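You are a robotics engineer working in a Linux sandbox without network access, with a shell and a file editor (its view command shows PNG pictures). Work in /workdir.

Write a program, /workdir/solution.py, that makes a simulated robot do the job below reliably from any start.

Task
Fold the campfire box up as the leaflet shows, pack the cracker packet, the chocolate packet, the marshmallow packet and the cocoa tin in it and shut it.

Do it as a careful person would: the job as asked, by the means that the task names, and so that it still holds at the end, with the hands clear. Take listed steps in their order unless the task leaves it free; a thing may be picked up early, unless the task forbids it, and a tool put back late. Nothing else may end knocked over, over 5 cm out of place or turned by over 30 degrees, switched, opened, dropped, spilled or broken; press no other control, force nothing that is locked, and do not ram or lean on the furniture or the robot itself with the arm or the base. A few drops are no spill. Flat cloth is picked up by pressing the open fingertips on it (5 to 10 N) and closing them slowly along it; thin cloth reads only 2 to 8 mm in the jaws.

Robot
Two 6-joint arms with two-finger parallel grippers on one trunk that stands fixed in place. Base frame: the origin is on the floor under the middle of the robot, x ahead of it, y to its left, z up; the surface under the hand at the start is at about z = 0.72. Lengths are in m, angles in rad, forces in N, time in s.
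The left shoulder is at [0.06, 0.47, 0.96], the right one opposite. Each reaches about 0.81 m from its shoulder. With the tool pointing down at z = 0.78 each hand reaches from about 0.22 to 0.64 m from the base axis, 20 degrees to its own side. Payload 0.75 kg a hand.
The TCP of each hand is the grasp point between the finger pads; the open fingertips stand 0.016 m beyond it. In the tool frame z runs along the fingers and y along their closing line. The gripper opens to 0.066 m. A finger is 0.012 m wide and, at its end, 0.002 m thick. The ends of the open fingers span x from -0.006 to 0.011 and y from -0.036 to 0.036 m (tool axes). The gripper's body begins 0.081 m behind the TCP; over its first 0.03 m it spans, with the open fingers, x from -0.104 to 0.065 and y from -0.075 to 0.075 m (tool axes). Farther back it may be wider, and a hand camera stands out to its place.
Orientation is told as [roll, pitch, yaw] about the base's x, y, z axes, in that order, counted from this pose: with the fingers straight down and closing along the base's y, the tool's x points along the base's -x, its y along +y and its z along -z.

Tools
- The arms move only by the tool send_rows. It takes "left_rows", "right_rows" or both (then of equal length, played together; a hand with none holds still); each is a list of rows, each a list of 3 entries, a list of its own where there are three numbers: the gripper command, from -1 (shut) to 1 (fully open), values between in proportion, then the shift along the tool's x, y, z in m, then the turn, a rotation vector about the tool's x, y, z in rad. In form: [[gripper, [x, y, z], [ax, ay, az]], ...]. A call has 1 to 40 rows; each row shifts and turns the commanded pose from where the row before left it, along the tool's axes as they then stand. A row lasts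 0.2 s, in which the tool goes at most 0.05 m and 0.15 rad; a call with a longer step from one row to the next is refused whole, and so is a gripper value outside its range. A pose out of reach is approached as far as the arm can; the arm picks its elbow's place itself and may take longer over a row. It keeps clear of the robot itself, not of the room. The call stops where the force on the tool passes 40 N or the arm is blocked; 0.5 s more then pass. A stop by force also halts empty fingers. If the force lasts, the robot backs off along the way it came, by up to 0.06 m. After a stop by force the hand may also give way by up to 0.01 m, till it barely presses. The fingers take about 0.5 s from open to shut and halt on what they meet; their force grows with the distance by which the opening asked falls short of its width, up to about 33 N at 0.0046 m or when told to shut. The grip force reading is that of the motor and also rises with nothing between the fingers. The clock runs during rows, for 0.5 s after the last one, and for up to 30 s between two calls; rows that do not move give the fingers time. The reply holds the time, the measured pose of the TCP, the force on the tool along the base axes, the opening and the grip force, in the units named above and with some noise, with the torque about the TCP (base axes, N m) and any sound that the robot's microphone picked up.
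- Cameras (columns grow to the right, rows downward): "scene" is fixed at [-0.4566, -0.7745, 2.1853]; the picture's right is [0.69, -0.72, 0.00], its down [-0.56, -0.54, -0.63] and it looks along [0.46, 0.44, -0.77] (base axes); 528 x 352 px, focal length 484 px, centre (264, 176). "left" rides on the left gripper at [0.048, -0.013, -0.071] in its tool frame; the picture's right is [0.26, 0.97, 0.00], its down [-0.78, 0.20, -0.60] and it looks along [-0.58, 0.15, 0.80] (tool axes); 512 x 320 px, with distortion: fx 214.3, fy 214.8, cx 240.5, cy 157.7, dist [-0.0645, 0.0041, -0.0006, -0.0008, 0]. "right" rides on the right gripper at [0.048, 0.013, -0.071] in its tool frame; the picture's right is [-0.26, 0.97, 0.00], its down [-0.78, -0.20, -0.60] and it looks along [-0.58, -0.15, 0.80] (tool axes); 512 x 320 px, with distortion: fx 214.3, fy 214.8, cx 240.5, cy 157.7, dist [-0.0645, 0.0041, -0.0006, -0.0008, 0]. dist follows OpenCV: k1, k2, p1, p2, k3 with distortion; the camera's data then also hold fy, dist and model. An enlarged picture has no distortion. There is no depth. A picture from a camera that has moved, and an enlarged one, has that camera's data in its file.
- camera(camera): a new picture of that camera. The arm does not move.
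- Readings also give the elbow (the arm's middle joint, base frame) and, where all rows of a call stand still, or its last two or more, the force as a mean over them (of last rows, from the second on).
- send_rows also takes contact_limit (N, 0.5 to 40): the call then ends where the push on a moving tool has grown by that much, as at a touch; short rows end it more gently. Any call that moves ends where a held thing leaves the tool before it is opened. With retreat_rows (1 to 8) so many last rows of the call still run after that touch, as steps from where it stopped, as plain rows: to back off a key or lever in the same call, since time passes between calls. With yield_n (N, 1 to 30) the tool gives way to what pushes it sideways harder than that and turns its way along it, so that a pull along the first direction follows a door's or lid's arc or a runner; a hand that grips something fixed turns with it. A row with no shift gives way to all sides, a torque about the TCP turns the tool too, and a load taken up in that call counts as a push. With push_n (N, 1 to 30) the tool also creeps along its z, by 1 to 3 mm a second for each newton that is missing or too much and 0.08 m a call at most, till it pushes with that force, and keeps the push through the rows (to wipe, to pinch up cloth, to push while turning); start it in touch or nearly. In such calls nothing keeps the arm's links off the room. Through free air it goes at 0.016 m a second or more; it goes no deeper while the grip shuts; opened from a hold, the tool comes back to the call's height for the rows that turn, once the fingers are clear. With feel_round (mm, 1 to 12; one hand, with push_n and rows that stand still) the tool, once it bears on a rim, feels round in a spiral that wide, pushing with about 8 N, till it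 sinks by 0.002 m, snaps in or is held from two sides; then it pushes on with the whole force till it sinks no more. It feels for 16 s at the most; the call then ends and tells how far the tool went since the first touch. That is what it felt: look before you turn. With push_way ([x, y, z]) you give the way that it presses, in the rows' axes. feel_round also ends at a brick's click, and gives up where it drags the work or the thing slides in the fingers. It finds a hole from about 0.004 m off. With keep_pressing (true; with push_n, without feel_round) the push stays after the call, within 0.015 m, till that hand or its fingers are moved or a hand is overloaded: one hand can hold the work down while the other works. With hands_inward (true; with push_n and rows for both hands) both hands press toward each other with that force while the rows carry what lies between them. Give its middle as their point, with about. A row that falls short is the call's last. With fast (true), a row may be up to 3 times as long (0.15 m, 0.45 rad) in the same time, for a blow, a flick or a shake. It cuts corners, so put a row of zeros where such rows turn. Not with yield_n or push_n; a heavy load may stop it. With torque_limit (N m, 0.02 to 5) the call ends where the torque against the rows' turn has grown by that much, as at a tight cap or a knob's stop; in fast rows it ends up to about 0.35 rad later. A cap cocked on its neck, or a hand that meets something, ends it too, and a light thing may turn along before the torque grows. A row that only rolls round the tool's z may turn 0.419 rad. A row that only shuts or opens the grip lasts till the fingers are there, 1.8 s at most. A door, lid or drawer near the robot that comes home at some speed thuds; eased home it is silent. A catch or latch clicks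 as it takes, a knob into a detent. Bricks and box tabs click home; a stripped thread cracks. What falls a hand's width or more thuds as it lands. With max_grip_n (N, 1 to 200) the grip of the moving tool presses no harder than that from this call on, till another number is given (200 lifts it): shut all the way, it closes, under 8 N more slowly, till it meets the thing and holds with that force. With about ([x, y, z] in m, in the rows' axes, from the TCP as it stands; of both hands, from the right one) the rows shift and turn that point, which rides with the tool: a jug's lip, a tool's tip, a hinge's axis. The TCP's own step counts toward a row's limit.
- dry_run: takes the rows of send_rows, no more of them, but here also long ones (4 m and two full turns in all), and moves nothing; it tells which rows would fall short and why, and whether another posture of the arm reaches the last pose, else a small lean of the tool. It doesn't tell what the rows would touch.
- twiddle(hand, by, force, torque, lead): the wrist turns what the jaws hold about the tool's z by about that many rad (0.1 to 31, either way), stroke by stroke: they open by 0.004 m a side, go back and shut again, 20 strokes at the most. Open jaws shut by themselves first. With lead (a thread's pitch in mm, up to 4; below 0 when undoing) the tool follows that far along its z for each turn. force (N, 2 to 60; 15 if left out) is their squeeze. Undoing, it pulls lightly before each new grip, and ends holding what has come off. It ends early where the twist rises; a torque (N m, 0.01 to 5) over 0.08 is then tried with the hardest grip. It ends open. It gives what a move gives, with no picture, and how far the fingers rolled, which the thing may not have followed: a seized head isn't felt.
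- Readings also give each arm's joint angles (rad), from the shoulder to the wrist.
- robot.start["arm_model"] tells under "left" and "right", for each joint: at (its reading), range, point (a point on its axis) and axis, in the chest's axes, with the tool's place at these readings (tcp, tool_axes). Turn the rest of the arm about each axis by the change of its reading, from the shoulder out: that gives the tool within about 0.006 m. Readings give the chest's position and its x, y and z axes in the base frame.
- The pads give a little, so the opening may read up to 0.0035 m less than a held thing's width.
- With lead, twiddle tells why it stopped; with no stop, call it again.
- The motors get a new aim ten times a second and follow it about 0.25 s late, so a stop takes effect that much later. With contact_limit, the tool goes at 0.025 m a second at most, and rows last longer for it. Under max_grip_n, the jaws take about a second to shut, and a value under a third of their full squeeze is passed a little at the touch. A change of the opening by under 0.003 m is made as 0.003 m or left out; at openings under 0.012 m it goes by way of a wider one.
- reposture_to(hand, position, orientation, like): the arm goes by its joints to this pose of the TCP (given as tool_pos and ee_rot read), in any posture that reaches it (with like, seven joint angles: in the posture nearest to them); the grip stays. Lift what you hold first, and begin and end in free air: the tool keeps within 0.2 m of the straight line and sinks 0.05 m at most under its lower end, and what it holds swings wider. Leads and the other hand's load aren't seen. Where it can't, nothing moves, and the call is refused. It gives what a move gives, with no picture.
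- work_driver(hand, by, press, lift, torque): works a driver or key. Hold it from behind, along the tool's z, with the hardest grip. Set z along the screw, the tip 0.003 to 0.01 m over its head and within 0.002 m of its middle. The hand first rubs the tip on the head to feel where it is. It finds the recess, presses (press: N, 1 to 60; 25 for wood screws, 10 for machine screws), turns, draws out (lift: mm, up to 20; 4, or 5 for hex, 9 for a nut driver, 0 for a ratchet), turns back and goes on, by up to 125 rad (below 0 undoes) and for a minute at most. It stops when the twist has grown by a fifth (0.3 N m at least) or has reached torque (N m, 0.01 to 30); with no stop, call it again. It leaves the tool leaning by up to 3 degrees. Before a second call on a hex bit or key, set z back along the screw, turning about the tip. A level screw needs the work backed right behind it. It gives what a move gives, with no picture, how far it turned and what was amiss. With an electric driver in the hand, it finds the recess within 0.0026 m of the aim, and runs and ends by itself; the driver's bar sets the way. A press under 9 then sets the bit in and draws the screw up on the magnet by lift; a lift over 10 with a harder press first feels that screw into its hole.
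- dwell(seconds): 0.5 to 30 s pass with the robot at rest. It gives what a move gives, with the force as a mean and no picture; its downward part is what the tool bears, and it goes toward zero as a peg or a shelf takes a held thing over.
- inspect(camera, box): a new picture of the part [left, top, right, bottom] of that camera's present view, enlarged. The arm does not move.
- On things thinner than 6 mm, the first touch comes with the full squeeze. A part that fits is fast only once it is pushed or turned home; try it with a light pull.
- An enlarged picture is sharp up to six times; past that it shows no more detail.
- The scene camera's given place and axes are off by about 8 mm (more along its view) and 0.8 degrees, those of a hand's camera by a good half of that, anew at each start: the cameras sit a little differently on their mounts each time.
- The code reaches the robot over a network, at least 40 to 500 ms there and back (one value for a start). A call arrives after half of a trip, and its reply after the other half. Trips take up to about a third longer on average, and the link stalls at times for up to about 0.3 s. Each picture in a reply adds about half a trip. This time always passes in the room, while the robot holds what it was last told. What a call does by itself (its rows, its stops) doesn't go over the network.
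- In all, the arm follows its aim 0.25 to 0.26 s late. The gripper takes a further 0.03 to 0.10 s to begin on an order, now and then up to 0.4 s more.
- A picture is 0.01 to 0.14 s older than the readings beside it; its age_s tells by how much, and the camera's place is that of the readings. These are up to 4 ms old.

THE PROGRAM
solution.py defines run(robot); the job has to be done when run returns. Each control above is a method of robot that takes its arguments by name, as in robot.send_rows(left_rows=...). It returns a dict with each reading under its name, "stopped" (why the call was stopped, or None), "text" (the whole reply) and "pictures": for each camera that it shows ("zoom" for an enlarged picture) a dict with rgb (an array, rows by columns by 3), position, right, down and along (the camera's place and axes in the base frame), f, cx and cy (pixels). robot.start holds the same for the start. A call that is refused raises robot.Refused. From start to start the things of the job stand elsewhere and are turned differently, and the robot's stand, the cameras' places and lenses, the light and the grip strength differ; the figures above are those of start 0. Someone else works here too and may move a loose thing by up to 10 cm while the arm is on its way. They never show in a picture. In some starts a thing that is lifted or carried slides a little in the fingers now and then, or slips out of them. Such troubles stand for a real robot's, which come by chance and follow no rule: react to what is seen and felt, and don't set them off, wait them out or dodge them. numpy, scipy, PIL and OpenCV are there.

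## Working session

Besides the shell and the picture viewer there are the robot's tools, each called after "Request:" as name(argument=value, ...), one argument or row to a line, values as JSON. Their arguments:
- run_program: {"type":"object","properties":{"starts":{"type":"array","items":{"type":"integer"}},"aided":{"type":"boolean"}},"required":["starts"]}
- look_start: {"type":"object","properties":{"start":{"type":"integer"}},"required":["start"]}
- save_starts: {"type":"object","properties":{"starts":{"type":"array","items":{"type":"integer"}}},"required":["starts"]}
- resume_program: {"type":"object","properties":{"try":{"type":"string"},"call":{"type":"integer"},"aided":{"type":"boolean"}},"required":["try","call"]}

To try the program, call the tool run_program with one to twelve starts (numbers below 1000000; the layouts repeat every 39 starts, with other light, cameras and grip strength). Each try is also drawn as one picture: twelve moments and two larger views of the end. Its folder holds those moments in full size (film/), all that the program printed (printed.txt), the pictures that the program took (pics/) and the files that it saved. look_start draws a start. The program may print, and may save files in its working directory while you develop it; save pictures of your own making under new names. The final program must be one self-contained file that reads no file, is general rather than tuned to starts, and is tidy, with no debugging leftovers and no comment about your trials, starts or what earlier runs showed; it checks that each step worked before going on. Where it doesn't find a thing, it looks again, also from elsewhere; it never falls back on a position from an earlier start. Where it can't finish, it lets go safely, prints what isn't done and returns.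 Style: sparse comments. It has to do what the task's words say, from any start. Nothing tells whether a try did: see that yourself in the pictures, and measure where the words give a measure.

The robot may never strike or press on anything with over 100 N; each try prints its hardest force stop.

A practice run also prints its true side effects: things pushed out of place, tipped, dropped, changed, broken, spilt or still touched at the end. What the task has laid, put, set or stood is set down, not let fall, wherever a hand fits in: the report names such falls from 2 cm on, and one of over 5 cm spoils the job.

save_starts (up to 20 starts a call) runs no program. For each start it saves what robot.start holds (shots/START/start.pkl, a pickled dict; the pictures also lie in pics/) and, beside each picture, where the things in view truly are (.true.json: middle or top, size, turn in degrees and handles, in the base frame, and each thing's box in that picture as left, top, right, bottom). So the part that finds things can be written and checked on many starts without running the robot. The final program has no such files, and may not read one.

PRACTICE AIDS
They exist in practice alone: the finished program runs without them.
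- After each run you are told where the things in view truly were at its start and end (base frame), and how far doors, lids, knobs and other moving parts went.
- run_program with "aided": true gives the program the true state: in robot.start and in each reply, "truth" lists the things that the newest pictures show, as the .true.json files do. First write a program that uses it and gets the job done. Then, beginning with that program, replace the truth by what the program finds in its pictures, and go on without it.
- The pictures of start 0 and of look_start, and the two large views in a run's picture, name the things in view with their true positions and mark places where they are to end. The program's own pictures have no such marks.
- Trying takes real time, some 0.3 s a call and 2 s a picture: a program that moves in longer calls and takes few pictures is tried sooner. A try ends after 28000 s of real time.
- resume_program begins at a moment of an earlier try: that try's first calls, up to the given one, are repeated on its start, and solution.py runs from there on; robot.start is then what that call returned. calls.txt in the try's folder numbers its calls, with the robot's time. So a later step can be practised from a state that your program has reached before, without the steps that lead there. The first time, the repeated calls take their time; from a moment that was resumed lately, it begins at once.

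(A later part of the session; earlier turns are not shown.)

Request:
resume_program(
  try="083_start24",
  call=337,
)

```text
start 24: the program ran to its end; ended at 765 s after 9 calls; force stops 1, the hardest at 40 N; side effects: campfire is still touched; campfire right side is still touched; picture: runs/084_start24/film.png
truly, at the start (base frame, m): campfire box middle [0.46, -0.153, 0.721], turned 11.0 degrees; cracker packet middle [0.534, -0.449, 0.734], turned 62.0 degrees; campfire box inside top [0.46, -0.151, 0.723], turned 11.0 degrees; chocolate packet middle [0.405, -0.446, 0.729], turned 59.0 degrees; marshmallow packet middle [0.545, 0.243, 0.734], turned 174.0 degrees; cocoa tin middle [0.404, 0.264, 0.734], turned 13.0 degrees; campfire box left lid wing middle [0.314, 0.045, 0.721], turned to 0.0 degrees (shut 90.0, open 0.0); campfire box lid middle [0.42, 0.062, 0.721], turned to 0.0 degrees (shut 90.0, open 0.0); campfire box left front ear middle [0.366, -0.285, 0.721], turned to -0.0 degrees (shut 90.0, open 0.0); campfire box wall top middle [0.486, -0.291, 0.721], turned to -0.0 degrees (shut 90.0, open 0.0); campfire box inner wall middle [0.491, -0.318, 0.721], turned to -0.0 degrees (shut 90.0, open 0.0); campfire box front wall middle [0.481, -0.263, 0.721], turned to -0.0 degrees (shut 90.0, open 0.0); campfire box lid flap middle [0.401, 0.162, 0.721], turned to 0.0 degrees (shut 90.0, open 0.0); campfire box left back ear middle [0.325, -0.065, 0.721], turned to 0.0 degrees (shut 90.0, open 0.0); campfire box back wall middle [0.439, -0.043, 0.721], turned to -0.0 degrees (shut 90.0, open 0.0); campfire box left side middle [0.345, -0.174, 0.721], turned to 0.0 degrees (shut 90.0, open 0.0)
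truly, at the end (base frame, m): campfire box middle [0.395, -0.105, 0.721], turned -2.0 degrees; cracker packet middle [0.534, -0.449, 0.734], turned 62.0 degrees; campfire box inside top [0.395, -0.103, 0.723], turned -2.0 degrees; chocolate packet middle [0.405, -0.446, 0.729], turned 59.0 degrees; marshmallow packet middle [0.545, 0.243, 0.734], turned 174.0 degrees; cocoa tin middle [0.421, 0.451, 0.734], turned 12.0 degrees; campfire box right side middle [0.501, -0.109, 0.742], turned to 54.9 degrees (shut 90.0, open 0.0); campfire box right front ear middle [0.497, -0.221, 0.742], turned to 0.1 degrees (shut 90.0, open 0.0); campfire box front wall middle [0.391, -0.217, 0.722], turned to 0.2 degrees (shut 90.0, open 0.0); campfire box right back ear middle [0.504, 0.003, 0.742], turned to 0.2 degrees (shut 90.0, open 0.0); campfire box wall top middle [0.39, -0.245, 0.722], turned to -0.0 degrees (shut 90.0, open 0.0); campfire box back wall middle [0.398, 0.007, 0.721], turned to 0.0 degrees (shut 90.0, open 0.0); campfire box inner wall middle [0.389, -0.273, 0.722], turned to 0.0 degrees (shut 90.0, open 0.0); campfire box left side middle [0.304, -0.102, 0.747], turned to 91.5 degrees (shut 90.0, open 0.0); campfire box left front ear middle [0.287, -0.211, 0.747], turned to -27.4 degrees (shut 90.0, open 0.0); campfire box left back ear middle [0.294, 0.006, 0.747], turned to -27.7 degrees (shut 90.0, open 0.0)
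truly, parts that move: campfire box left lid wing turns from 90 (shut) to 0 (open) degrees: 0 at the start, 0 to 0 on the way, 0 at the end; campfire box lid turns from 90 (shut) to 0 (open) degrees: 0 at the start, 0 to 0.1 on the way, 0.1 at the end; campfire box left front ear turns from 90 (shut) to 0 (open) degrees: -0 at the start, -51.8 to -0 on the way, -27.4 at the end; campfire box wall top turns from 90 (shut) to 0 (open) degrees: -0 at the start, -0 to -0 on the way, -0 at the end; campfire box inner wall turns from 90 (shut) to 0 (open) degrees: -0 at the start, -0 to -0 on the way, 0 at the end; campfire box front wall turns from 90 (shut) to 0 (open) degrees: -0 at the start, -0 to 0.2 on the way, 0.2 at the end; campfire box lid flap turns from 90 (shut) to 0 (open) degrees: 0 at the start, 0 to 0 on the way, 0 at the end; campfire box left back ear turns from 90 (shut) to 0 (open) degrees: 0 at the start, -52.2 to 0 on the way, -27.7 at the end
clock: 756.8
left_tool_pos: [0.5255, 0.5397, 0.9559]
left_ee_rot: [0.007, -0.311, 0.145]
left_ft_force: [-0.5, -0.9, -0.1]
left_torque: [0.0, -0.01, 0.01]
left_opening: 0.049
left_finger_force: 0.0
left_joint angles: [-0.145, 0.223, 0.0, 1.663, -0.009, 0.946, 0.003]
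left_elbow: [0.1831, 0.4881, 1.2391]
right_tool_pos: [0.4878, -0.1349, 0.7471]
right_ee_rot: [-0.325, -0.049, 1.524]
right_ft_force: [7.3, 5.3, 16.7]
right_torque: [-0.28, 0.52, -0.12]
right_opening: 0.0514
right_finger_force: 5.6
right_joint angles: [0.735, 0.805, 0.0, 1.449, -0.323, 0.648, -0.548]
right_elbow: [0.251, -0.297, 1.1251]
right joints allow a turn about the tool's z of: [3.491, -2.443]
chest position: [-0.0002, 0.0001, 0.9601]
chest axes: [[1.0, 0.0, 0.0002], [0.0, 1.0, -0.0001], [-0.0002, 0.0001, 1.0]]
stops so far: 1, the hardest at 40 N
[[0.34545454545454546, [0, 0, 0], [0, 0, 0]]] every row is in reach
[[0.34545454545454546, [0, 0, -0.001], [0, 0, 0]]] every row is in reach
[[0.34545454545454546, [0, 0, -0.005], [0, 0, 0]]] every row is in reach
[[0.34545454545454546, [0, 0, 0.005], [0, 0, 0]]] every row is in reach
[[0.34545454545454546, [0.005, 0, 0], [0, 0, 0]]] every row is in reach
[[0.34545454545454546, [-0.005, 0, 0], [0, 0, 0]]] every row is in reach
[[0.34545454545454546, [0, 0.005, 0], [0, 0, 0]]] every row is in reach
[[0.34545454545454546, [0, -0.005, 0], [0, 0, 0]]] every row is in reach
clock: 765.2
left_tool_pos: [0.5255, 0.5396, 0.9559]
left_ee_rot: [0.007, -0.311, 0.145]
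left_ft_force: [-0.7, 0.7, -0.5]
left_mean force: [-0.02, -0.02, 0.01]
left_torque: [-0.01, 0.04, -0.04]
left_opening: 0.049
left_finger_force: 0.0
left_joint angles: [-0.145, 0.223, 0.0, 1.663, -0.009, 0.946, 0.003]
left_elbow: [0.1831, 0.4881, 1.2391]
right_tool_pos: [0.4876, -0.135, 0.7472]
right_ee_rot: [-0.325, -0.051, 1.525]
right_ft_force: [5.2, 3.2, 17.5]
right_mean force: [5.4, 3.61, 16.94]
right_torque: [-0.21, 0.5, -0.11]
right_opening: 0.0514
right_finger_force: 5.8
right_joint angles: [0.735, 0.803, 0.0, 1.45, -0.325, 0.644, -0.546]
right_elbow: [0.251, -0.2981, 1.1251]
right joints allow a turn about the tool's z of: [3.491, -2.443]
chest position: [-0.0002, 0.0001, 0.9601]
chest axes: [[1.0, 0.0, 0.0002], [0.0, 1.0, -0.0001], [-0.0002, 0.0001, 1.0]]
stops so far: 1, the hardest at 40 N
```

```bash
cd /workdir && cat > solution.py <<'EOF'
def run(robot):
    z=[0,0,0]
    g=42/33-1
    r=robot.send_rows(right_rows=[[g,z,z]],max_grip_n=14)
    print(r['stopped']); print('\n'.join(l for l in r['text'].split('\n') if not l.startswith(('left','chest'))))
EOF
```

```text
(no output)
```

Request:
resume_program(
  try="083_start24",
  call=337,
)

```text
start 24: the program ran to its end; ended at 759 s after 1 calls; force stops 0; side effects: campfire is still touched; campfire right side is still touched; picture: runs/085_start24/film.png
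truly, at the start (base frame, m): campfire box middle [0.46, -0.153, 0.721], turned 11.0 degrees; cracker packet middle [0.534, -0.449, 0.734], turned 62.0 degrees; campfire box inside top [0.46, -0.151, 0.723], turned 11.0 degrees; chocolate packet middle [0.405, -0.446, 0.729], turned 59.0 degrees; marshmallow packet middle [0.545, 0.243, 0.734], turned 174.0 degrees; cocoa tin middle [0.404, 0.264, 0.734], turned 13.0 degrees; campfire box left lid wing middle [0.314, 0.045, 0.721], turned to 0.0 degrees (shut 90.0, open 0.0); campfire box lid middle [0.42, 0.062, 0.721], turned to 0.0 degrees (shut 90.0, open 0.0); campfire box left front ear middle [0.366, -0.285, 0.721], turned to -0.0 degrees (shut 90.0, open 0.0); campfire box wall top middle [0.486, -0.291, 0.721], turned to -0.0 degrees (shut 90.0, open 0.0); campfire box inner wall middle [0.491, -0.318, 0.721], turned to -0.0 degrees (shut 90.0, open 0.0); campfire box front wall middle [0.481, -0.263, 0.721], turned to -0.0 degrees (shut 90.0, open 0.0); campfire box lid flap middle [0.401, 0.162, 0.721], turned to 0.0 degrees (shut 90.0, open 0.0); campfire box left back ear middle [0.325, -0.065, 0.721], turned to 0.0 degrees (shut 90.0, open 0.0); campfire box back wall middle [0.439, -0.043, 0.721], turned to -0.0 degrees (shut 90.0, open 0.0); campfire box left side middle [0.345, -0.174, 0.721], turned to 0.0 degrees (shut 90.0, open 0.0)
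truly, at the end (base frame, m): campfire box middle [0.388, -0.104, 0.721], turned -3.0 degrees; cracker packet middle [0.534, -0.449, 0.734], turned 62.0 degrees; campfire box inside top [0.388, -0.102, 0.723], turned -3.0 degrees; chocolate packet middle [0.405, -0.446, 0.729], turned 59.0 degrees; marshmallow packet middle [0.545, 0.243, 0.734], turned 174.0 degrees; cocoa tin middle [0.421, 0.451, 0.734], turned 12.0 degrees; campfire box right side middle [0.496, -0.109, 0.741], turned to 49.9 degrees (shut 90.0, open 0.0); campfire box right front ear middle [0.49, -0.221, 0.741], turned to 0.1 degrees (shut 90.0, open 0.0); campfire box front wall middle [0.382, -0.215, 0.722], turned to 0.1 degrees (shut 90.0, open 0.0); campfire box right back ear middle [0.501, 0.002, 0.741], turned to 0.2 degrees (shut 90.0, open 0.0); campfire box wall top middle [0.381, -0.244, 0.722], turned to -0.0 degrees (shut 90.0, open 0.0); campfire box back wall middle [0.393, 0.008, 0.722], turned to 0.0 degrees (shut 90.0, open 0.0); campfire box inner wall middle [0.38, -0.272, 0.722], turned to -0.0 degrees (shut 90.0, open 0.0); campfire box left side middle [0.297, -0.099, 0.747], turned to 91.3 degrees (shut 90.0, open 0.0); campfire box left front ear middle [0.278, -0.208, 0.747], turned to -27.3 degrees (shut 90.0, open 0.0); campfire box left back ear middle [0.289, 0.009, 0.747], turned to -27.7 degrees (shut 90.0, open 0.0)
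truly, parts that move: campfire box left lid wing turns from 90 (shut) to 0 (open) degrees: 0 at the start, 0 to 0 on the way, 0 at the end; campfire box lid turns from 90 (shut) to 0 (open) degrees: 0 at the start, 0 to 0 on the way, 0 at the end; campfire box left front ear turns from 90 (shut) to 0 (open) degrees: -0 at the start, -27.4 to -0 on the way, -27.3 at the end; campfire box wall top turns from 90 (shut) to 0 (open) degrees: -0 at the start, -0 to -0 on the way, -0 at the end; campfire box inner wall turns from 90 (shut) to 0 (open) degrees: -0 at the start, -0 to -0 on the way, -0 at the end; campfire box front wall turns from 90 (shut) to 0 (open) degrees: -0 at the start, -0 to 0.2 on the way, 0.1 at the end; campfire box lid flap turns from 90 (shut) to 0 (open) degrees: 0 at the start, 0 to 0 on the way, 0 at the end; campfire box left back ear turns from 90 (shut) to 0 (open) degrees: 0 at the start, -27.7 to 0 on the way, -27.7 at the end
None
clock: 758.4
right_tool_pos: [0.488, -0.1362, 0.7455]
right_ee_rot: [-0.325, -0.047, 1.524]
right_ft_force: [5.1, 2.5, 15.3]
right_mean force: [5.08, 2.91, 15.38]
right_torque: [-0.3, 0.29, 0.0]
right_opening: 0.043
right_finger_force: 4.3
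right_joint angles: [0.733, 0.806, 0.0, 1.449, -0.326, 0.646, -0.545]
right_elbow: [0.252, -0.2971, 1.1251]
right joints allow a turn about the tool's z of: [3.491, -2.443]
stops so far: 1, the hardest at 40 N
```

```bash
cd /workdir && cat > solution.py <<'EOF'
def run(robot):
    z=[0,0,0]
    g=48/33-1
    r=robot.send_rows(right_rows=[[g,z,z]],max_grip_n=14)
    print(r['stopped']); print('\n'.join(l for l in r['text'].split('\n') if not l.startswith(('left','chest'))))
EOF
dev/fl 083_start24 339 345 200 >/dev/null; python - <<'EOF'
import numpy as np
cs=lambda d:(np.cos(np.radians(d)),np.sin(np.radians(d)))
w=50.2;rest=29
heel=np.clip(w*cs(rest)[0]+1.5*cs(rest)[1]-62.5,-w-4,-8);print(heel)
roll=19;slant=np.degrees(np.arcsin(cs(rest)[1]-heel*cs(roll)[1]/w));start=roll+slant;print(start)
for angle in np.linspace(start,139,int((139-start)/11+2))[1:3]:
    h=14.8;r=np.clip(angle-58,19,38);c,s=cs(angle-r);print(angle,w*c+1.5*s+h*cs(r)[0])
EOF
```

```text
-17.866876271232826
55.91888993909418
66.3040286967074 49.13713960327834
76.68916745432062 42.09392593950109
```

Request:
resume_program(
  try="083_start24",
  call=337,
)

```text
start 24: the program ran to its end; ended at 758 s after 1 calls; force stops 0; side effects: campfire is still touched; campfire right side is still touched; picture: runs/086_start24/film.png
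truly, at the start (base frame, m): campfire box middle [0.46, -0.153, 0.721], turned 11.0 degrees; cracker packet middle [0.534, -0.449, 0.734], turned 62.0 degrees; campfire box inside top [0.46, -0.151, 0.723], turned 11.0 degrees; chocolate packet middle [0.405, -0.446, 0.729], turned 59.0 degrees; marshmallow packet middle [0.545, 0.243, 0.734], turned 174.0 degrees; cocoa tin middle [0.404, 0.264, 0.734], turned 13.0 degrees; campfire box left lid wing middle [0.314, 0.045, 0.721], turned to 0.0 degrees (shut 90.0, open 0.0); campfire box lid middle [0.42, 0.062, 0.721], turned to 0.0 degrees (shut 90.0, open 0.0); campfire box left front ear middle [0.366, -0.285, 0.721], turned to -0.0 degrees (shut 90.0, open 0.0); campfire box wall top middle [0.486, -0.291, 0.721], turned to -0.0 degrees (shut 90.0, open 0.0); campfire box inner wall middle [0.491, -0.318, 0.721], turned to -0.0 degrees (shut 90.0, open 0.0); campfire box front wall middle [0.481, -0.263, 0.721], turned to -0.0 degrees (shut 90.0, open 0.0); campfire box lid flap middle [0.401, 0.162, 0.721], turned to 0.0 degrees (shut 90.0, open 0.0); campfire box left back ear middle [0.325, -0.065, 0.721], turned to 0.0 degrees (shut 90.0, open 0.0); campfire box back wall middle [0.439, -0.043, 0.721], turned to -0.0 degrees (shut 90.0, open 0.0); campfire box left side middle [0.345, -0.174, 0.721], turned to 0.0 degrees (shut 90.0, open 0.0)
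truly, at the end (base frame, m): campfire box middle [0.393, -0.105, 0.721], turned -2.0 degrees; cracker packet middle [0.534, -0.449, 0.734], turned 62.0 degrees; campfire box inside top [0.393, -0.103, 0.723], turned -2.0 degrees; chocolate packet middle [0.405, -0.446, 0.729], turned 59.0 degrees; marshmallow packet middle [0.545, 0.243, 0.734], turned 174.0 degrees; cocoa tin middle [0.421, 0.451, 0.734], turned 12.0 degrees; campfire box right side middle [0.499, -0.109, 0.742], turned to 53.5 degrees (shut 90.0, open 0.0); campfire box right front ear middle [0.495, -0.221, 0.742], turned to 0.1 degrees (shut 90.0, open 0.0); campfire box front wall middle [0.388, -0.216, 0.722], turned to 0.1 degrees (shut 90.0, open 0.0); campfire box right back ear middle [0.503, 0.002, 0.742], turned to 0.2 degrees (shut 90.0, open 0.0); campfire box wall top middle [0.387, -0.245, 0.722], turned to -0.0 degrees (shut 90.0, open 0.0); campfire box back wall middle [0.397, 0.007, 0.721], turned to 0.0 degrees (shut 90.0, open 0.0); campfire box inner wall middle [0.386, -0.273, 0.722], turned to 0.0 degrees (shut 90.0, open 0.0); campfire box left side middle [0.302, -0.101, 0.747], turned to 91.4 degrees (shut 90.0, open 0.0); campfire box left front ear middle [0.284, -0.21, 0.747], turned to -27.4 degrees (shut 90.0, open 0.0); campfire box left back ear middle [0.293, 0.007, 0.747], turned to -27.7 degrees (shut 90.0, open 0.0)
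truly, parts that move: campfire box left lid wing turns from 90 (shut) to 0 (open) degrees: 0 at the start, 0 to 0 on the way, 0 at the end; campfire box lid turns from 90 (shut) to 0 (open) degrees: 0 at the start, 0 to 0 on the way, 0 at the end; campfire box left front ear turns from 90 (shut) to 0 (open) degrees: -0 at the start, -27.4 to -0 on the way, -27.4 at the end; campfire box wall top turns from 90 (shut) to 0 (open) degrees: -0 at the start, -0 to -0 on the way, -0 at the end; campfire box inner wall turns from 90 (shut) to 0 (open) degrees: -0 at the start, -0 to -0 on the way, 0 at the end; campfire box front wall turns from 90 (shut) to 0 (open) degrees: -0 at the start, -0 to 0.2 on the way, 0.1 at the end; campfire box lid flap turns from 90 (shut) to 0 (open) degrees: 0 at the start, 0 to 0 on the way, 0 at the end; campfire box left back ear turns from 90 (shut) to 0 (open) degrees: 0 at the start, -27.7 to 0 on the way, -27.7 at the end
None
clock: 758.4
right_tool_pos: [0.4877, -0.1352, 0.7467]
right_ee_rot: [-0.323, -0.049, 1.524]
right_ft_force: [6.2, 4.0, 16.4]
right_mean force: [6.18, 4.15, 15.53]
right_torque: [-0.32, 0.44, -0.03]
right_opening: 0.049
right_finger_force: 4.8
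right_joint angles: [0.733, 0.805, 0.0, 1.449, -0.323, 0.646, -0.548]
right_elbow: [0.251, -0.2981, 1.1251]
right joints allow a turn about the tool's z of: [3.491, -2.443]
stops so far: 1, the hardest at 40 N
```

```bash
cd /workdir && sed -i 's#g=48/33-1#g=49.3/33-1#' solution.py
```

```text
(no output)
```

Request:
resume_program(
  try="083_start24",
  call=337,
)

```text
start 24: the program ran to its end; ended at 759 s after 1 calls; force stops 0; side effects: campfire is still touched; campfire right side is still touched; picture: runs/087_start24/film.png
truly, at the start (base frame, m): campfire box middle [0.46, -0.153, 0.721], turned 11.0 degrees; cracker packet middle [0.534, -0.449, 0.734], turned 62.0 degrees; campfire box inside top [0.46, -0.151, 0.723], turned 11.0 degrees; chocolate packet middle [0.405, -0.446, 0.729], turned 59.0 degrees; marshmallow packet middle [0.545, 0.243, 0.734], turned 174.0 degrees; cocoa tin middle [0.404, 0.264, 0.734], turned 13.0 degrees; campfire box left lid wing middle [0.314, 0.045, 0.721], turned to 0.0 degrees (shut 90.0, open 0.0); campfire box lid middle [0.42, 0.062, 0.721], turned to 0.0 degrees (shut 90.0, open 0.0); campfire box left front ear middle [0.366, -0.285, 0.721], turned to -0.0 degrees (shut 90.0, open 0.0); campfire box wall top middle [0.486, -0.291, 0.721], turned to -0.0 degrees (shut 90.0, open 0.0); campfire box inner wall middle [0.491, -0.318, 0.721], turned to -0.0 degrees (shut 90.0, open 0.0); campfire box front wall middle [0.481, -0.263, 0.721], turned to -0.0 degrees (shut 90.0, open 0.0); campfire box lid flap middle [0.401, 0.162, 0.721], turned to 0.0 degrees (shut 90.0, open 0.0); campfire box left back ear middle [0.325, -0.065, 0.721], turned to 0.0 degrees (shut 90.0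, open 0.0); campfire box back wall middle [0.439, -0.043, 0.721], turned to -0.0 degrees (shut 90.0, open 0.0); campfire box left side middle [0.345, -0.174, 0.721], turned to 0.0 degrees (shut 90.0, open 0.0)
truly, at the end (base frame, m): campfire box middle [0.385, -0.103, 0.722], turned -3.0 degrees; cracker packet middle [0.534, -0.449, 0.734], turned 62.0 degrees; campfire box inside top [0.385, -0.102, 0.723], turned -3.0 degrees; chocolate packet middle [0.405, -0.446, 0.729], turned 59.0 degrees; marshmallow packet middle [0.545, 0.243, 0.734], turned 174.0 degrees; cocoa tin middle [0.421, 0.451, 0.734], turned 12.0 degrees; campfire box right side middle [0.497, -0.109, 0.736], turned to 35.3 degrees (shut 90.0, open 0.0); campfire box right front ear middle [0.491, -0.222, 0.736], turned to 0.1 degrees (shut 90.0, open 0.0); campfire box right back ear middle [0.502, 0.002, 0.736], turned to 0.2 degrees (shut 90.0, open 0.0); campfire box front wall middle [0.379, -0.215, 0.722], turned to 0.0 degrees (shut 90.0, open 0.0); campfire box wall top middle [0.378, -0.243, 0.722], turned to -0.0 degrees (shut 90.0, open 0.0); campfire box back wall middle [0.391, 0.008, 0.722], turned to -0.0 degrees (shut 90.0, open 0.0); campfire box inner wall middle [0.376, -0.271, 0.722], turned to 0.0 degrees (shut 90.0, open 0.0); campfire box left side middle [0.294, -0.099, 0.747], turned to 91.4 degrees (shut 90.0, open 0.0); campfire box left front ear middle [0.275, -0.207, 0.747], turned to -27.4 degrees (shut 90.0, open 0.0); campfire box right lid wing middle [0.503, 0.112, 0.722], turned to 0.0 degrees (shut 90.0, open 0.0)
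truly, parts that move: campfire box left lid wing turns from 90 (shut) to 0 (open) degrees: 0 at the start, 0 to 0 on the way, 0 at the end; campfire box lid turns from 90 (shut) to 0 (open) degrees: 0 at the start, 0 to 0 on the way, 0 at the end; campfire box left front ear turns from 90 (shut) to 0 (open) degrees: -0 at the start, -27.4 to -0 on the way, -27.4 at the end; campfire box wall top turns from 90 (shut) to 0 (open) degrees: -0 at the start, -0 to -0 on the way, -0 at the end; campfire box inner wall turns from 90 (shut) to 0 (open) degrees: -0 at the start, -0 to -0 on the way, 0 at the end; campfire box front wall turns from 90 (shut) to 0 (open) degrees: -0 at the start, -0 to 0.2 on the way, 0 at the end; campfire box lid flap turns from 90 (shut) to 0 (open) degrees: 0 at the start, 0 to 0 on the way, 0 at the end; campfire box left back ear turns from 90 (shut) to 0 (open) degrees: 0 at the start, -27.7 to 0 on the way, -27.7 at the end
None
clock: 759.1
right_tool_pos: [0.4884, -0.1355, 0.7475]
right_ee_rot: [-0.325, -0.051, 1.524]
right_ft_force: [1.3, 1.1, -1.1]
right_mean force: [1.6, 1.58, -0.2]
right_torque: [-0.1, 0.09, 0.0]
right_opening: 0.0483
right_finger_force: 0.3
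right_joint angles: [0.733, 0.803, 0.0, 1.449, -0.323, 0.646, -0.546]
right_elbow: [0.2511, -0.2979, 1.1249]
right hand out of reach, approached as far as the arm can: row 1 (row 1: the arm can't take that pose from this posture; short by 0.0 m and 0.052 rad)
right joints allow a turn about the tool's z of: [3.491, -2.443]
stops so far: 1, the hardest at 40 N
```

```bash
cd /workdir && grep -nE "VIEW|ERR|trouble" runs/083_start2/out.txt | sed -E 's/ (lbe|rbe|lfe|rfe|fw|iw|wt|front|top|inner|lw|rw|lf|llw|rlw)=[-0-9]+//g' | awk -F: '$1>250 && $1<700' | cut -c1-130 | head -50
```

```text
270:  VIEW 259 right ok n89 0.99 ls=92 rs=7 | ls=90 rs=8 b[8 0 -0]
291:  VIEW 280 right ok n86 0.98 ls=92 rs=17 | ls=90 rs=18 b[9 2 0]
312:  VIEW 301 right ok n79 0.98 ls=92 rs=26 | ls=90 rs=27 b[9 1 -0]
314:  VIEW 303 right ok n104 1.00 ls=92 rs=27 | ls=90 rs=27 b[9 -0 -0]
319:  VIEW 308 right ok n104 1.00 ls=91 rs=27 | ls=90 rs=27 b[9 -1 0]
321:  VIEW 310 right ok n81 0.98 ls=91 rs=26 | ls=90 rs=27 b[9 -0 0]
353:  VIEW 342 right ok n80 0.99 ls=91 rs=37 | ls=90 rs=39 b[10 0 1]
382:  VIEW 371 right ok n76 1.00 ls=91 rs=72 | ls=90 rs=71 b[9 1 0]
400:#389 grip A[-34.5 7.3] B[-17.8 20.5] o21.3 S2 Fz3 ls=90 rs=136 b[8 1 0] ERR stopped in row 1 (right hand): the held thing left
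404:  VIEW 394 right ok n75 1.00 ls=91 rs=77 | ls=90 rs=76 b[9 1 1]
406:  VIEW 396 right ok n89 1.00 ls=91 rs=77 | ls=90 rs=76 b[9 0 0]
411:  VIEW 401 right ok n89 1.00 ls=90 rs=76 | ls=90 rs=76 b[10 -1 0]
413:  VIEW 403 right ok n75 1.00 ls=90 rs=76 | ls=90 rs=76 b[10 1 1]
429:#419 grip A[-39.8 6.8] B[-20.2 22.3] o25.0 S2 Fz5 ls=90 rs=138 b[10 1 1] ERR stopped in row 1 (right hand): the held thing lef
433:  VIEW 424 right ok n76 1.00 ls=90 rs=80 | ls=90 rs=79 b[9 2 1]
449:#440 grip A[-41.9 5.1] B[-20.4 22.3] o27.6 S1 Fz2 ls=90 rs=132 b[6 2 -0] ERR stopped in row 1 (right hand): the held thing lef
453:  VIEW 445 right ok n76 1.00 ls=90 rs=81 | ls=90 rs=80 b[8 2 -0]
455:  VIEW 447 right ok n90 1.00 ls=90 rs=81 | ls=90 rs=80 b[9 0 -0]
460:  VIEW 452 right ok n89 1.00 ls=90 rs=81 | ls=90 rs=80 b[9 -0 0]
462:  VIEW 454 right ok n76 1.00 ls=90 rs=80 | ls=90 rs=80 b[9 1 1]
478:#470 grip A[-44.2 6.3] B[-22.3 23.6] o27.9 S2 Fz4 ls=90 rs=139 b[9 1 1] ERR stopped in row 1 (right hand): the held thing left
482:  VIEW 475 right ok n76 1.00 ls=90 rs=82 | ls=90 rs=81 b[9 1 0]
498:#491 grip A[-46.6 5.9] B[-23.5 24.2] o29.5 S2 Fz2 ls=90 rs=139 b[9 1 0] ERR stopped in row 1 (right hand): the held thing left
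502:  VIEW 496 right ok n77 1.00 ls=90 rs=82 | ls=90 rs=81 b[8 -1 0]
504:  VIEW 498 right ok n89 1.00 ls=90 rs=82 | ls=90 rs=81 b[9 -1 0]
509:  VIEW 503 right ok n88 1.00 ls=90 rs=82 | ls=90 rs=81 b[9 0 0]
511:  VIEW 505 right ok n76 1.00 ls=90 rs=82 | ls=90 rs=81 b[10 1 0]
527:#521 grip A[-46.3 6.3] B[-23.1 24.5] o29.4 S2 Fz4 ls=90 rs=138 b[9 1 0] ERR stopped in row 1 (right hand): the held thing left
531:  VIEW 526 right ok n77 1.00 ls=90 rs=82 | ls=90 rs=82 b[9 2 0]
547:#542 grip A[-44.8 5.2] B[-21.9 23.2] o29.1 S2 Fz2 ls=90 rs=135 b[6 2 -1] ERR stopped in row 1 (right hand): the held thing lef
551:  VIEW 547 right ok n77 1.00 ls=90 rs=83 | ls=90 rs=82 b[8 2 1]
553:  VIEW 549 right ok n89 1.00 ls=90 rs=83 | ls=90 rs=82 b[9 0 1]
558:  VIEW 554 right ok n89 1.00 ls=90 rs=83 | ls=90 rs=82 b[10 -1 0]
560:  VIEW 556 right ok n76 1.00 ls=90 rs=82 | ls=90 rs=82 b[10 0 0]
576:#572 grip A[-49.0 5.7] B[-24.0 25.4] o31.8 S2 Fz3 ls=90 rs=138 b[10 1 0] ERR stopped in row 1 (right hand): the held thing lef
580:  VIEW 577 right ok n77 1.00 ls=90 rs=83 | ls=90 rs=82 b[9 2 0]
596:#593 grip A[-45.5 5.2] B[-22.0 23.5] o29.8 S1 Fz3 ls=90 rs=131 b[4 2 -1] ERR stopped in row 1 (right hand): the held thing lef
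598:NOTE trouble raise_sides Failed("cannot fold ('side', 1)")
603:  VIEW 600 scene ok n276 0.98 ls=90 rs=82 | ls=90 b[9 0 -0]
605:  VIEW 602 right ok n89 1.00 ls=90 rs=82 | ls=90 rs=82 b[9 -0 -0]
610:  VIEW 607 right ok n90 1.00 ls=90 rs=82 | ls=90 rs=82 b[9 -0 0]
612:  VIEW 609 right ok n106 1.00 ls=90 rs=82 | ls=90 rs=82 b[10 0 0]
614:  VIEW 611 right ok n107 1.00 ls=91 rs=82 | ls=90 rs=82 b[10 -0 0]
616:  VIEW 613 right ok n77 1.00 ls=90 rs=82 | ls=90 rs=82 b[9 -1 0]
640:  VIEW 638 right ok n85 0.99 ls=90 rs=96 | ls=90 rs=96 b[8 -1 1]
644:  VIEW 640 right ok n104 1.00 ls=91 rs=96 | ls=90 rs=96 b[9 -0 0]
649:  VIEW 645 right ok n104 1.00 ls=90 rs=96 | ls=90 rs=96 b[9 -1 1]
652:  VIEW 648 left ok n73 0.99 ls=90 rs=96 | ls=90 rs=96 b[9 0 1]
661:  VIEW 657 left ok n61 0.94 ls=90 rs=96 | ls=90 rs=96 b[10 1 1]
671:  VIEW 667 right ok n84 0.98 ls=90 rs=95 | ls=90 rs=90 b[8 1 -0]
```

```bash
cd /workdir && dev/fl 083_start2 372 390 150 | sed -E 's/ ls=[0-9]+//'; echo; dev/fl 083_start2 476 492 150| sed -E 's/ ls=[0-9]+//'; echo; dev/fl 083_start2 614 636 150| sed -E 's/ ls=[0-9]+//'
```

```text
#372 710 fold r[80 0 57] F[-8 -7 3] o66 rs=71 b[9 1 0]  
#373 712 seat r A[-47.6 8.0 -0.5] B[18.4 7.4] o66.0 S0 F[-8 5 3] T-0.01 rs=71 b[9 1 0]  
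#374 714 seat r A[-40.1 4.5 0.0] B[25.9 4.6] o66.0 S0 F[-6 6 4] T-0.01 rs=71 b[9 1 0]  
#375 715 seat r A[-39.8 2.8 -0.1] B[25.5 2.6] o65.3 S0 F[6 -6 22] T-0.96 rs=71 b[8 1 0]  
#376 718 move r A[-39.8 3.7 23.1] B[19.3 28.9] o64.3 S0 F[6 -8 23] T-0.91 rs=76 b[8 1 0]  
#377 grip A[-39.9 3.7] B[19.2 29.0] o64.3 S0 Fz22 rs=76 b[8 1 0]  
#378 720 move r A[-39.7 4.1 33.0] B[14.0 38.9] o64.0 S0 F[3 -5 22] T-0.72 rs=82 b[8 1 0]  
#379 grip A[-39.8 4.2] B[10.2 36.5] o59.5 S0 Fz22 rs=88 b[8 1 0]  
#380 722 move r A[-39.9 4.3 37.9] B[6.5 40.5] o58.9 S0 F[2 -3 24] T-0.76 rs=92 b[8 1 0]  
#381 grip A[-39.6 4.3] B[3.3 37.6] o54.3 S0 Fz22 rs=97 b[8 1 0]  
#382 725 move r A[-39.5 4.4 38.1] B[3.3 37.9] o54.4 S0 F[2 -4 24] T-0.61 rs=97 b[8 1 0]  
#383 grip A[-39.3 4.5] B[-2.6 33.2] o46.6 S0 Fz21 rs=106 b[8 1 0]  
#384 728 move r A[-39.3 4.5 38.1] B[-2.7 33.3] o46.6 S0 F[2 -1 22] T-0.63 rs=106 b[8 1 0]  
#385 grip A[-38.6 4.5] B[-8.9 27.6] o37.6 S0 Fz18 rs=116 b[9 1 0]  
#386 731 move r A[-38.6 4.5 38.1] B[-8.8 27.8] o37.8 S0 F[2 -2 20] T-0.51 rs=116 b[9 1 0]  
#387 grip A[-38.3 4.6] B[-15.5 22.2] o28.8 S0 Fz16 rs=129 b[9 1 0]  
#388 733 move r A[-38.4 4.4 38.1] B[-15.8 22.0] o28.6 S0 F[5 -7 19] T-0.31 rs=129 b[8 1 0]  
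#389 grip A[-34.5 7.3] B[-17.8 20.5] o21.3 S2 Fz3 rs=136 b[8 1 0] ERR stopped in row 1 (right hand): the held thing left the tool; the commanded
#390 736 withdraw r[45 6 66] F[4 7 -5] o66 rs=76 b[-5 2 -1]  

#476 869 fold r[73 0 55] F[10 10 -3] o66 rs=81 b[9 1 0]  
#477 871 seat r A[-53.0 7.1 -0.1] B[13.0 7.0] o66.0 S0 F[-4 5 3] T-0.05 rs=81 b[9 1 0]  
#478 872 seat r A[-50.9 3.5 -0.0] B[15.1 3.5] o66.0 S0 F[-7 7 4] T0.01 rs=81 b[9 1 0]  
#479 874 seat r A[-50.8 3.1 -0.2] B[14.7 2.8] o65.5 S0 F[3 -2 22] T-0.79 rs=81 b[9 1 0]  
#480 877 move r A[-50.7 4.2 32.8] B[3.3 39.0] o64.3 S0 F[-0 -3 25] T-0.92 rs=95 b[9 1 0]  
#481 grip A[-50.8 4.2] B[3.2 39.1] o64.3 S0 Fz25 rs=95 b[9 1 0]  
#482 879 move r A[-51.0 4.2 37.6] B[-0.1 43.4] o64.3 S0 F[-0 1 23] T-0.85 rs=98 b[9 1 0]  
#483 grip A[-51.0 4.2] B[-0.2 43.4] o64.2 S0 Fz23 rs=98 b[9 1 0]  
#484 880 move r A[-50.9 4.3 38.0] B[-0.5 43.6] o64.0 S0 F[0 -1 22] T-0.78 rs=98 b[9 1 0]  
#485 grip A[-50.5 4.4] B[-7.3 38.2] o54.8 S0 Fz21 rs=108 b[9 1 0]  
#486 883 move r A[-50.5 4.3 38.3] B[-7.4 38.4] o55.0 S0 F[1 -1 21] T-0.64 rs=108 b[9 1 0]  
#487 grip A[-50.0 4.4] B[-13.4 32.9] o46.4 S0 Fz19 rs=118 b[9 1 0]  
#488 886 move r A[-49.9 4.4 38.2] B[-13.4 33.1] o46.5 S0 F[2 0 21] T-0.54 rs=118 b[9 1 0]  
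#489 grip A[-49.2 4.5] B[-19.0 28.3] o38.4 S0 Fz20 rs=128 b[9 1 0]  
#490 889 move r A[-49.2 4.5 38.4] B[-19.3 28.2] o38.2 S0 F[3 -3 20] T-0.44 rs=128 b[9 1 0]  
#491 grip A[-46.6 5.9] B[-23.5 24.2] o29.5 S2 Fz2 rs=139 b[9 1 0] ERR stopped in row 1 (right hand): the held thing left the tool; the commanded
#492 892 withdraw r[37 7 67] F[4 6 -5] o66 rs=81 b[-2 3 -1]  

#614 1078 fold r[70 -2 52] F[-3 -2 2] o66 rs=82 b[9 -1 0]  
#615 1080 seat r A[-56.2 5.6 -0.6] B[9.8 5.0] o66.0 S0 F[-7 7 3] T-0.01 rs=82 b[9 -1 0]  
#616 1081 seat r A[-51.1 3.6 -0.0] B[14.9 3.6] o66.0 S0 F[-10 9 4] T0.30 rs=82 b[9 -1 0]  
#617 1083 seat r A[-51.0 2.9 -0.1] B[14.4 2.8] o65.4 S0 F[9 -8 25] T-1.26 rs=82 b[9 -1 0]  
#618 1086 move r A[-51.3 4.0 33.4] B[2.1 39.3] o64.0 S0 F[2 -4 25] T-0.93 rs=96 b[9 -1 0]  
#619 grip A[-51.4 4.0] B[2.0 39.3] o64.0 S0 Fz25 rs=96 b[9 -1 0]  
#620 1087 move r A[-51.2 4.3 36.3] B[0.4 42.2] o64.0 S0 F[2 -4 21] T-0.75 rs=98 b[9 -1 0]  
#621 grip A[-51.1 4.3] B[0.4 42.3] o64.0 S0 Fz23 rs=98 b[9 -1 0]  
#622 1089 move r A[-51.1 4.3 36.7] B[0.1 42.4] o63.8 S0 F[2 -2 24] T-0.73 rs=98 b[9 -1 0]  
#623 grip A[-51.1 4.3] B[-7.2 36.3] o54.3 S0 Fz20 rs=108 b[9 -1 0]  
#624 1091 move r A[-51.0 4.2 36.5] B[-7.4 36.5] o54.3 S0 F[3 -4 21] T-0.54 rs=109 b[9 -1 0]  
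#625 grip A[-51.0 4.5] B[-11.7 33.4] o48.8 S0 Fz20 rs=115 b[9 -1 0]  
#626 1094 move r A[-50.8 4.4 36.8] B[-12.0 33.4] o48.4 S0 F[1 -3 24] T-0.61 rs=116 b[9 -1 0]  
#627 grip A[-50.6 4.4] B[-19.2 27.7] o39.1 S0 Fz20 rs=128 b[9 -1 0]  
#628 1096 move r A[-50.5 4.4 36.7] B[-19.3 27.6] o38.9 S0 F[3 -3 22] T-0.47 rs=128 b[9 -1 0]  
#629 grip A[-49.5 4.7] B[-23.9 23.6] o31.8 S3 Fz17 rs=139 b[9 -1 0]  
#630 1098 flatten r A[-53.9 5.0 30.2] B[-25.5 21.5] o32.9 S6 F[2 0 15] T0.29 rs=143 b[8 -2 0]  
#631 1099 flatten r A[-56.7 8.1 22.6] B[-26.5 20.6] o32.7 S6 F[1 2 19] T0.40 rs=145 b[8 -2 0]  
#632 1100 flatten r A[-58.2 10.4 16.5] B[-27.0 19.6] o32.5 S5 F[1 2 18] T0.39 rs=146 b[8 -2 0]  
#633 1101 flatten r A[-58.9 11.3 14.2] B[-27.3 19.3] o32.5 S5 F[2 2 18] T0.46 rs=147 b[8 -2 0]  
#635 1125 let_go r A[-67.3 3.6 13.6] B[-3.3 19.0] o65.8 S0 F[-8 7 17] T-0.46 rs=98 b[6 -2 0]  
#636 1127 let_go r A[-63.5 24.6 14.2] B[0.3 40.7] o65.8 S0 F[0 0 -6] T0.12 rs=96 b[6 -2 0]  
```

```bash
cd /workdir && dev/fl 083_start23 56 135 150 | grep -vE "travel|let_go" | head -70
```

```text
  VIEW 58 right ok n90 0.96  |  b[5 -2 -1]
#59 133 fold r[-113 0 30] F[-5 -4 2] o66  b[5 -2 -1]  
#60 134 seat r A[-12.6 9.3 -3.5] B[53.3 5.3] o66.0 S0 F[-1 1 3] T0.17  b[5 -2 -1]  
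#61 136 seat r A[-12.2 5.3 -3.6] B[53.7 1.2] o66.0 S0 F[1 -1 18] T0.94  b[5 -2 -1]  
#62 137 seat r A[-12.2 5.4 -3.8] B[53.7 1.1] o66.0 S0 F[-2 0 32] T1.47  b[5 -2 -1]  
#63 138 seat r A[-11.8 4.7 -3.1] B[53.9 1.1] o65.8 S0 F[3 -2 20] T0.50  b[5 -2 -1]  
#64 139 seat r A[-11.7 4.0 -2.2] B[54.0 1.5] o65.8 S0 F[6 -4 22] T-0.86  b[5 -2 -1]  
#65 140 move r A[-11.8 3.9 -2.2] B[53.7 1.4] o65.5 S0 F[7 -5 23] T-0.88  b[5 -2 -1]  
#66 grip A[-11.2 4.0] B[49.5 1.6] o60.7 S8 Fz23  b[5 -2 -1]  
#67 142 move r A[-11.1 4.1 -2.2] B[49.5 1.8] o60.7 S8 F[6 -4 23] T-0.94  b[5 -2 -1]  
#68 grip A[-11.2 4.0] B[49.3 1.6] o60.5 S14 Fz21  b[5 -2 -1]  
#69 150 move r A[-12.7 4.1 9.0] B[44.1 13.1] o57.5 S9 F[12 -4 21] T-0.94 ls=13 b[10 -1 -1]  
#70 grip A[-13.7 4.4] B[42.9 13.6] o57.3 S14 Fz22 ls=13 b[10 -1 -1]  
#71 157 move r A[-13.2 4.6 17.7] B[34.5 19.9] o50.0 S0 F[11 -4 22] T-0.71  b[10 -1 -1]  
#72 grip A[-12.8 4.7] B[27.3 17.3] o42.0 S0 Fz18  b[10 -1 -1]  
  VIEW 76 right ok n93 0.97  |  b[5 -0 -0]
#77 168 fold r[-114 0 31] F[-5 -2 3] o66  b[5 -0 -0]  
#78 170 seat r A[-10.5 8.3 -3.5] B[54.9 4.4] o65.5 S0 F[-2 1 3] T0.20  b[5 -0 -0]  
#79 171 seat r A[-10.0 5.5 -3.7] B[55.7 1.2] o65.8 S0 F[4 -3 13] T0.55  b[5 -0 -0]  
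#80 173 seat r A[-10.1 5.4 -3.7] B[55.6 1.1] o65.8 S0 F[-0 0 31] T1.38  b[5 -0 -0]  
#81 174 seat r A[-9.6 4.6 -3.0] B[55.6 1.1] o65.3 S0 F[3 -1 20] T0.55  b[5 -0 -0]  
#82 175 seat r A[-9.7 4.1 -2.4] B[55.5 1.3] o65.3 S0 F[4 -2 19] T-0.76  b[5 -0 -0]  
#83 176 move r A[-9.6 4.1 -2.4] B[55.3 1.4] o65.0 S0 F[7 -4 22] T-0.82  b[5 -0 -0]  
#84 grip A[-9.1 4.0] B[50.4 1.5] o59.5 S1 Fz22  b[4 -0 -0]  
#85 178 move r A[-9.2 4.0 -2.1] B[50.3 1.8] o59.5 S1 F[8 -3 22] T-0.87  b[4 -0 -0]  
#86 grip A[-9.6 4.1] B[49.4 2.0] o59.0 S16 Fz26  b[5 -0 -0]  
#87 186 move r A[-10.1 4.0 9.0] B[39.8 11.9] o50.5 S0 F[11 -3 22] T-0.75 ls=1 b[8 -0 -0]  
#88 grip A[-9.0 4.3] B[34.0 11.0] o43.5 S0 Fz17 ls=1 b[8 -0 -0]  
  VIEW 92 right ok n93 0.97  | ls=1 b[5 -1 -0]
#93 197 fold r[-116 1 32] F[-4 -2 3] o66 ls=1 b[5 -1 -0]  
#94 198 seat r A[-8.7 9.0 -3.7] B[56.7 4.8] o65.5 S0 F[-1 0 3] T0.18 ls=1 b[5 -1 -0]  
#95 199 seat r A[-8.4 5.7 -3.8] B[57.2 1.3] o65.8 S1 F[0 1 12] T0.64 ls=1 b[5 -1 -0]  
#96 201 seat r A[-7.6 5.5 -3.7] B[57.3 1.3] o65.0 S0 F[3 -2 23] T0.54 ls=1 b[5 -1 -0]  
#97 202 seat r A[-7.9 4.5 -2.9] B[57.3 1.2] o65.3 S0 F[3 -2 22] T0.56 ls=1 b[5 -1 -0]  
#98 203 seat r A[-7.9 4.1 -2.3] B[57.6 1.5] o65.5 S0 F[5 -2 20] T-0.84 ls=1 b[5 -1 -0]  
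#99 204 move r A[-8.0 4.0 -2.2] B[57.3 1.4] o65.3 S0 F[6 -3 23] T-0.89 ls=1 b[5 -1 -0]  
#100 grip A[-6.8 4.0] B[50.7 1.6] o57.5 S1 Fz19 ls=1 b[4 -1 -0]  
#101 207 move r A[-6.8 3.9 -2.0] B[50.6 1.9] o57.5 S0 F[7 -4 24] T-0.87 ls=1 b[4 -1 -0]  
#102 grip A[-7.1 3.8] B[49.9 1.6] o57.0 S13 Fz26 ls=1 b[5 -1 -0]  
#103 214 move r A[-7.1 3.8 -2.1] B[49.9 1.6] o57.0 S13 F[3 -2 25] T-0.46 ls=1 b[5 -1 -0]  
#104 grip A[-7.3 3.8] B[49.7 1.6] o57.0 S13 Fz24 ls=1 b[5 -1 -0]  
#105 221 move r A[-7.3 3.8 -2.3] B[49.7 1.6] o57.0 S13 F[2 -1 23] T-0.60 ls=1 b[5 -1 -0]  
#106 grip A[-7.3 3.8] B[49.7 1.6] o57.0 S13 Fz22 ls=1 b[5 -1 -0]  
#107 224 move r A[-8.1 4.0 9.0] B[40.3 11.7] o49.0 S0 F[9 -1 20] T-0.60  b[9 -1 -0]  
#108 grip A[-7.1 4.4] B[34.2 10.8] o41.8 S0 Fz16  b[9 -1 -0]  
  VIEW 112 right ok n96 0.97 ls=3 |  b[5 1 -0]
#113 234 fold r[-118 -0 31] F[-1 -1 2] o66  b[5 1 -0]  
#114 236 seat r A[-8.6 9.9 -3.7] B[57.3 5.6] o66.0 S0 F[-1 0 3] T0.17  b[5 1 -0]  
#115 237 seat r A[-8.0 5.5 -3.7] B[57.8 1.2] o66.0 S0 F[3 -2 12] T0.45  b[5 1 -0]  
#116 239 seat r A[-7.6 5.4 -3.7] B[57.8 1.1] o65.5 S0 F[2 -1 22] T0.66  b[5 1 -0]  
#117 240 seat r A[-7.4 4.3 -2.8] B[58.3 1.1] o65.8 S0 F[3 -2 22] T0.55  b[5 1 -0]  
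#118 241 seat r A[-7.3 4.0 -2.5] B[58.1 1.1] o65.5 S0 F[4 -3 21] T-0.22  b[5 1 -0]  
#119 242 move r A[-7.4 4.0 -2.2] B[58.0 1.5] o65.5 S0 F[7 -5 22] T-0.84  b[5 1 -0]  
#120 grip A[-6.7 3.9] B[50.7 1.6] o57.5 S1 Fz19  b[4 -0 -0]  
#121 244 move r A[-6.9 3.9 -2.0] B[50.4 1.9] o57.3 S0 F[8 -5 24] T-0.90  b[4 -0 -0]  
#122 grip A[-7.1 3.8] B[49.9 1.7] o57.0 S10 Fz26  b[4 -0 -0]  
#123 251 move r A[-7.1 3.8 -2.1] B[49.8 1.7] o57.0 S11 F[2 -1 22] T-0.50  b[4 -0 -0]  
#124 grip A[-7.2 3.9] B[49.6 1.7] o56.8 S10 Fz21  b[4 -0 -0]  
#125 258 move r A[-7.2 3.9 -2.2] B[49.6 1.7] o56.8 S10 F[1 -1 22] T-0.44  b[4 -0 -0]  
#126 grip A[-7.2 3.9] B[49.6 1.7] o56.8 S10 Fz22  b[4 -0 -0]  
#127 261 move r A[-9.0 4.2 9.2] B[40.8 12.2] o50.5 S0 F[11 -4 21] T-0.75 ls=1 b[8 1 -0]  
#128 grip A[-8.2 4.0] B[33.3 10.5] o42.0 S0 Fz16 ls=1 b[7 0 -0]  
  VIEW 132 right ok n100 0.98 ls=3 | ls=1 b[4 1 0]
#133 272 fold r[-112 -1 33] F[-6 -3 4] o66 ls=1 b[4 1 0]  
#134 274 seat r A[-12.0 9.5 -3.6] B[53.9 5.4] o66.0 S0 F[-2 1 3] T0.17 ls=1 b[4 1 0]  
#135 275 seat r A[-10.6 5.1 -3.4] B[55.3 1.1] o66.0 S0 F[5 -4 10] T0.41 ls=1 b[4 1 0]  
```

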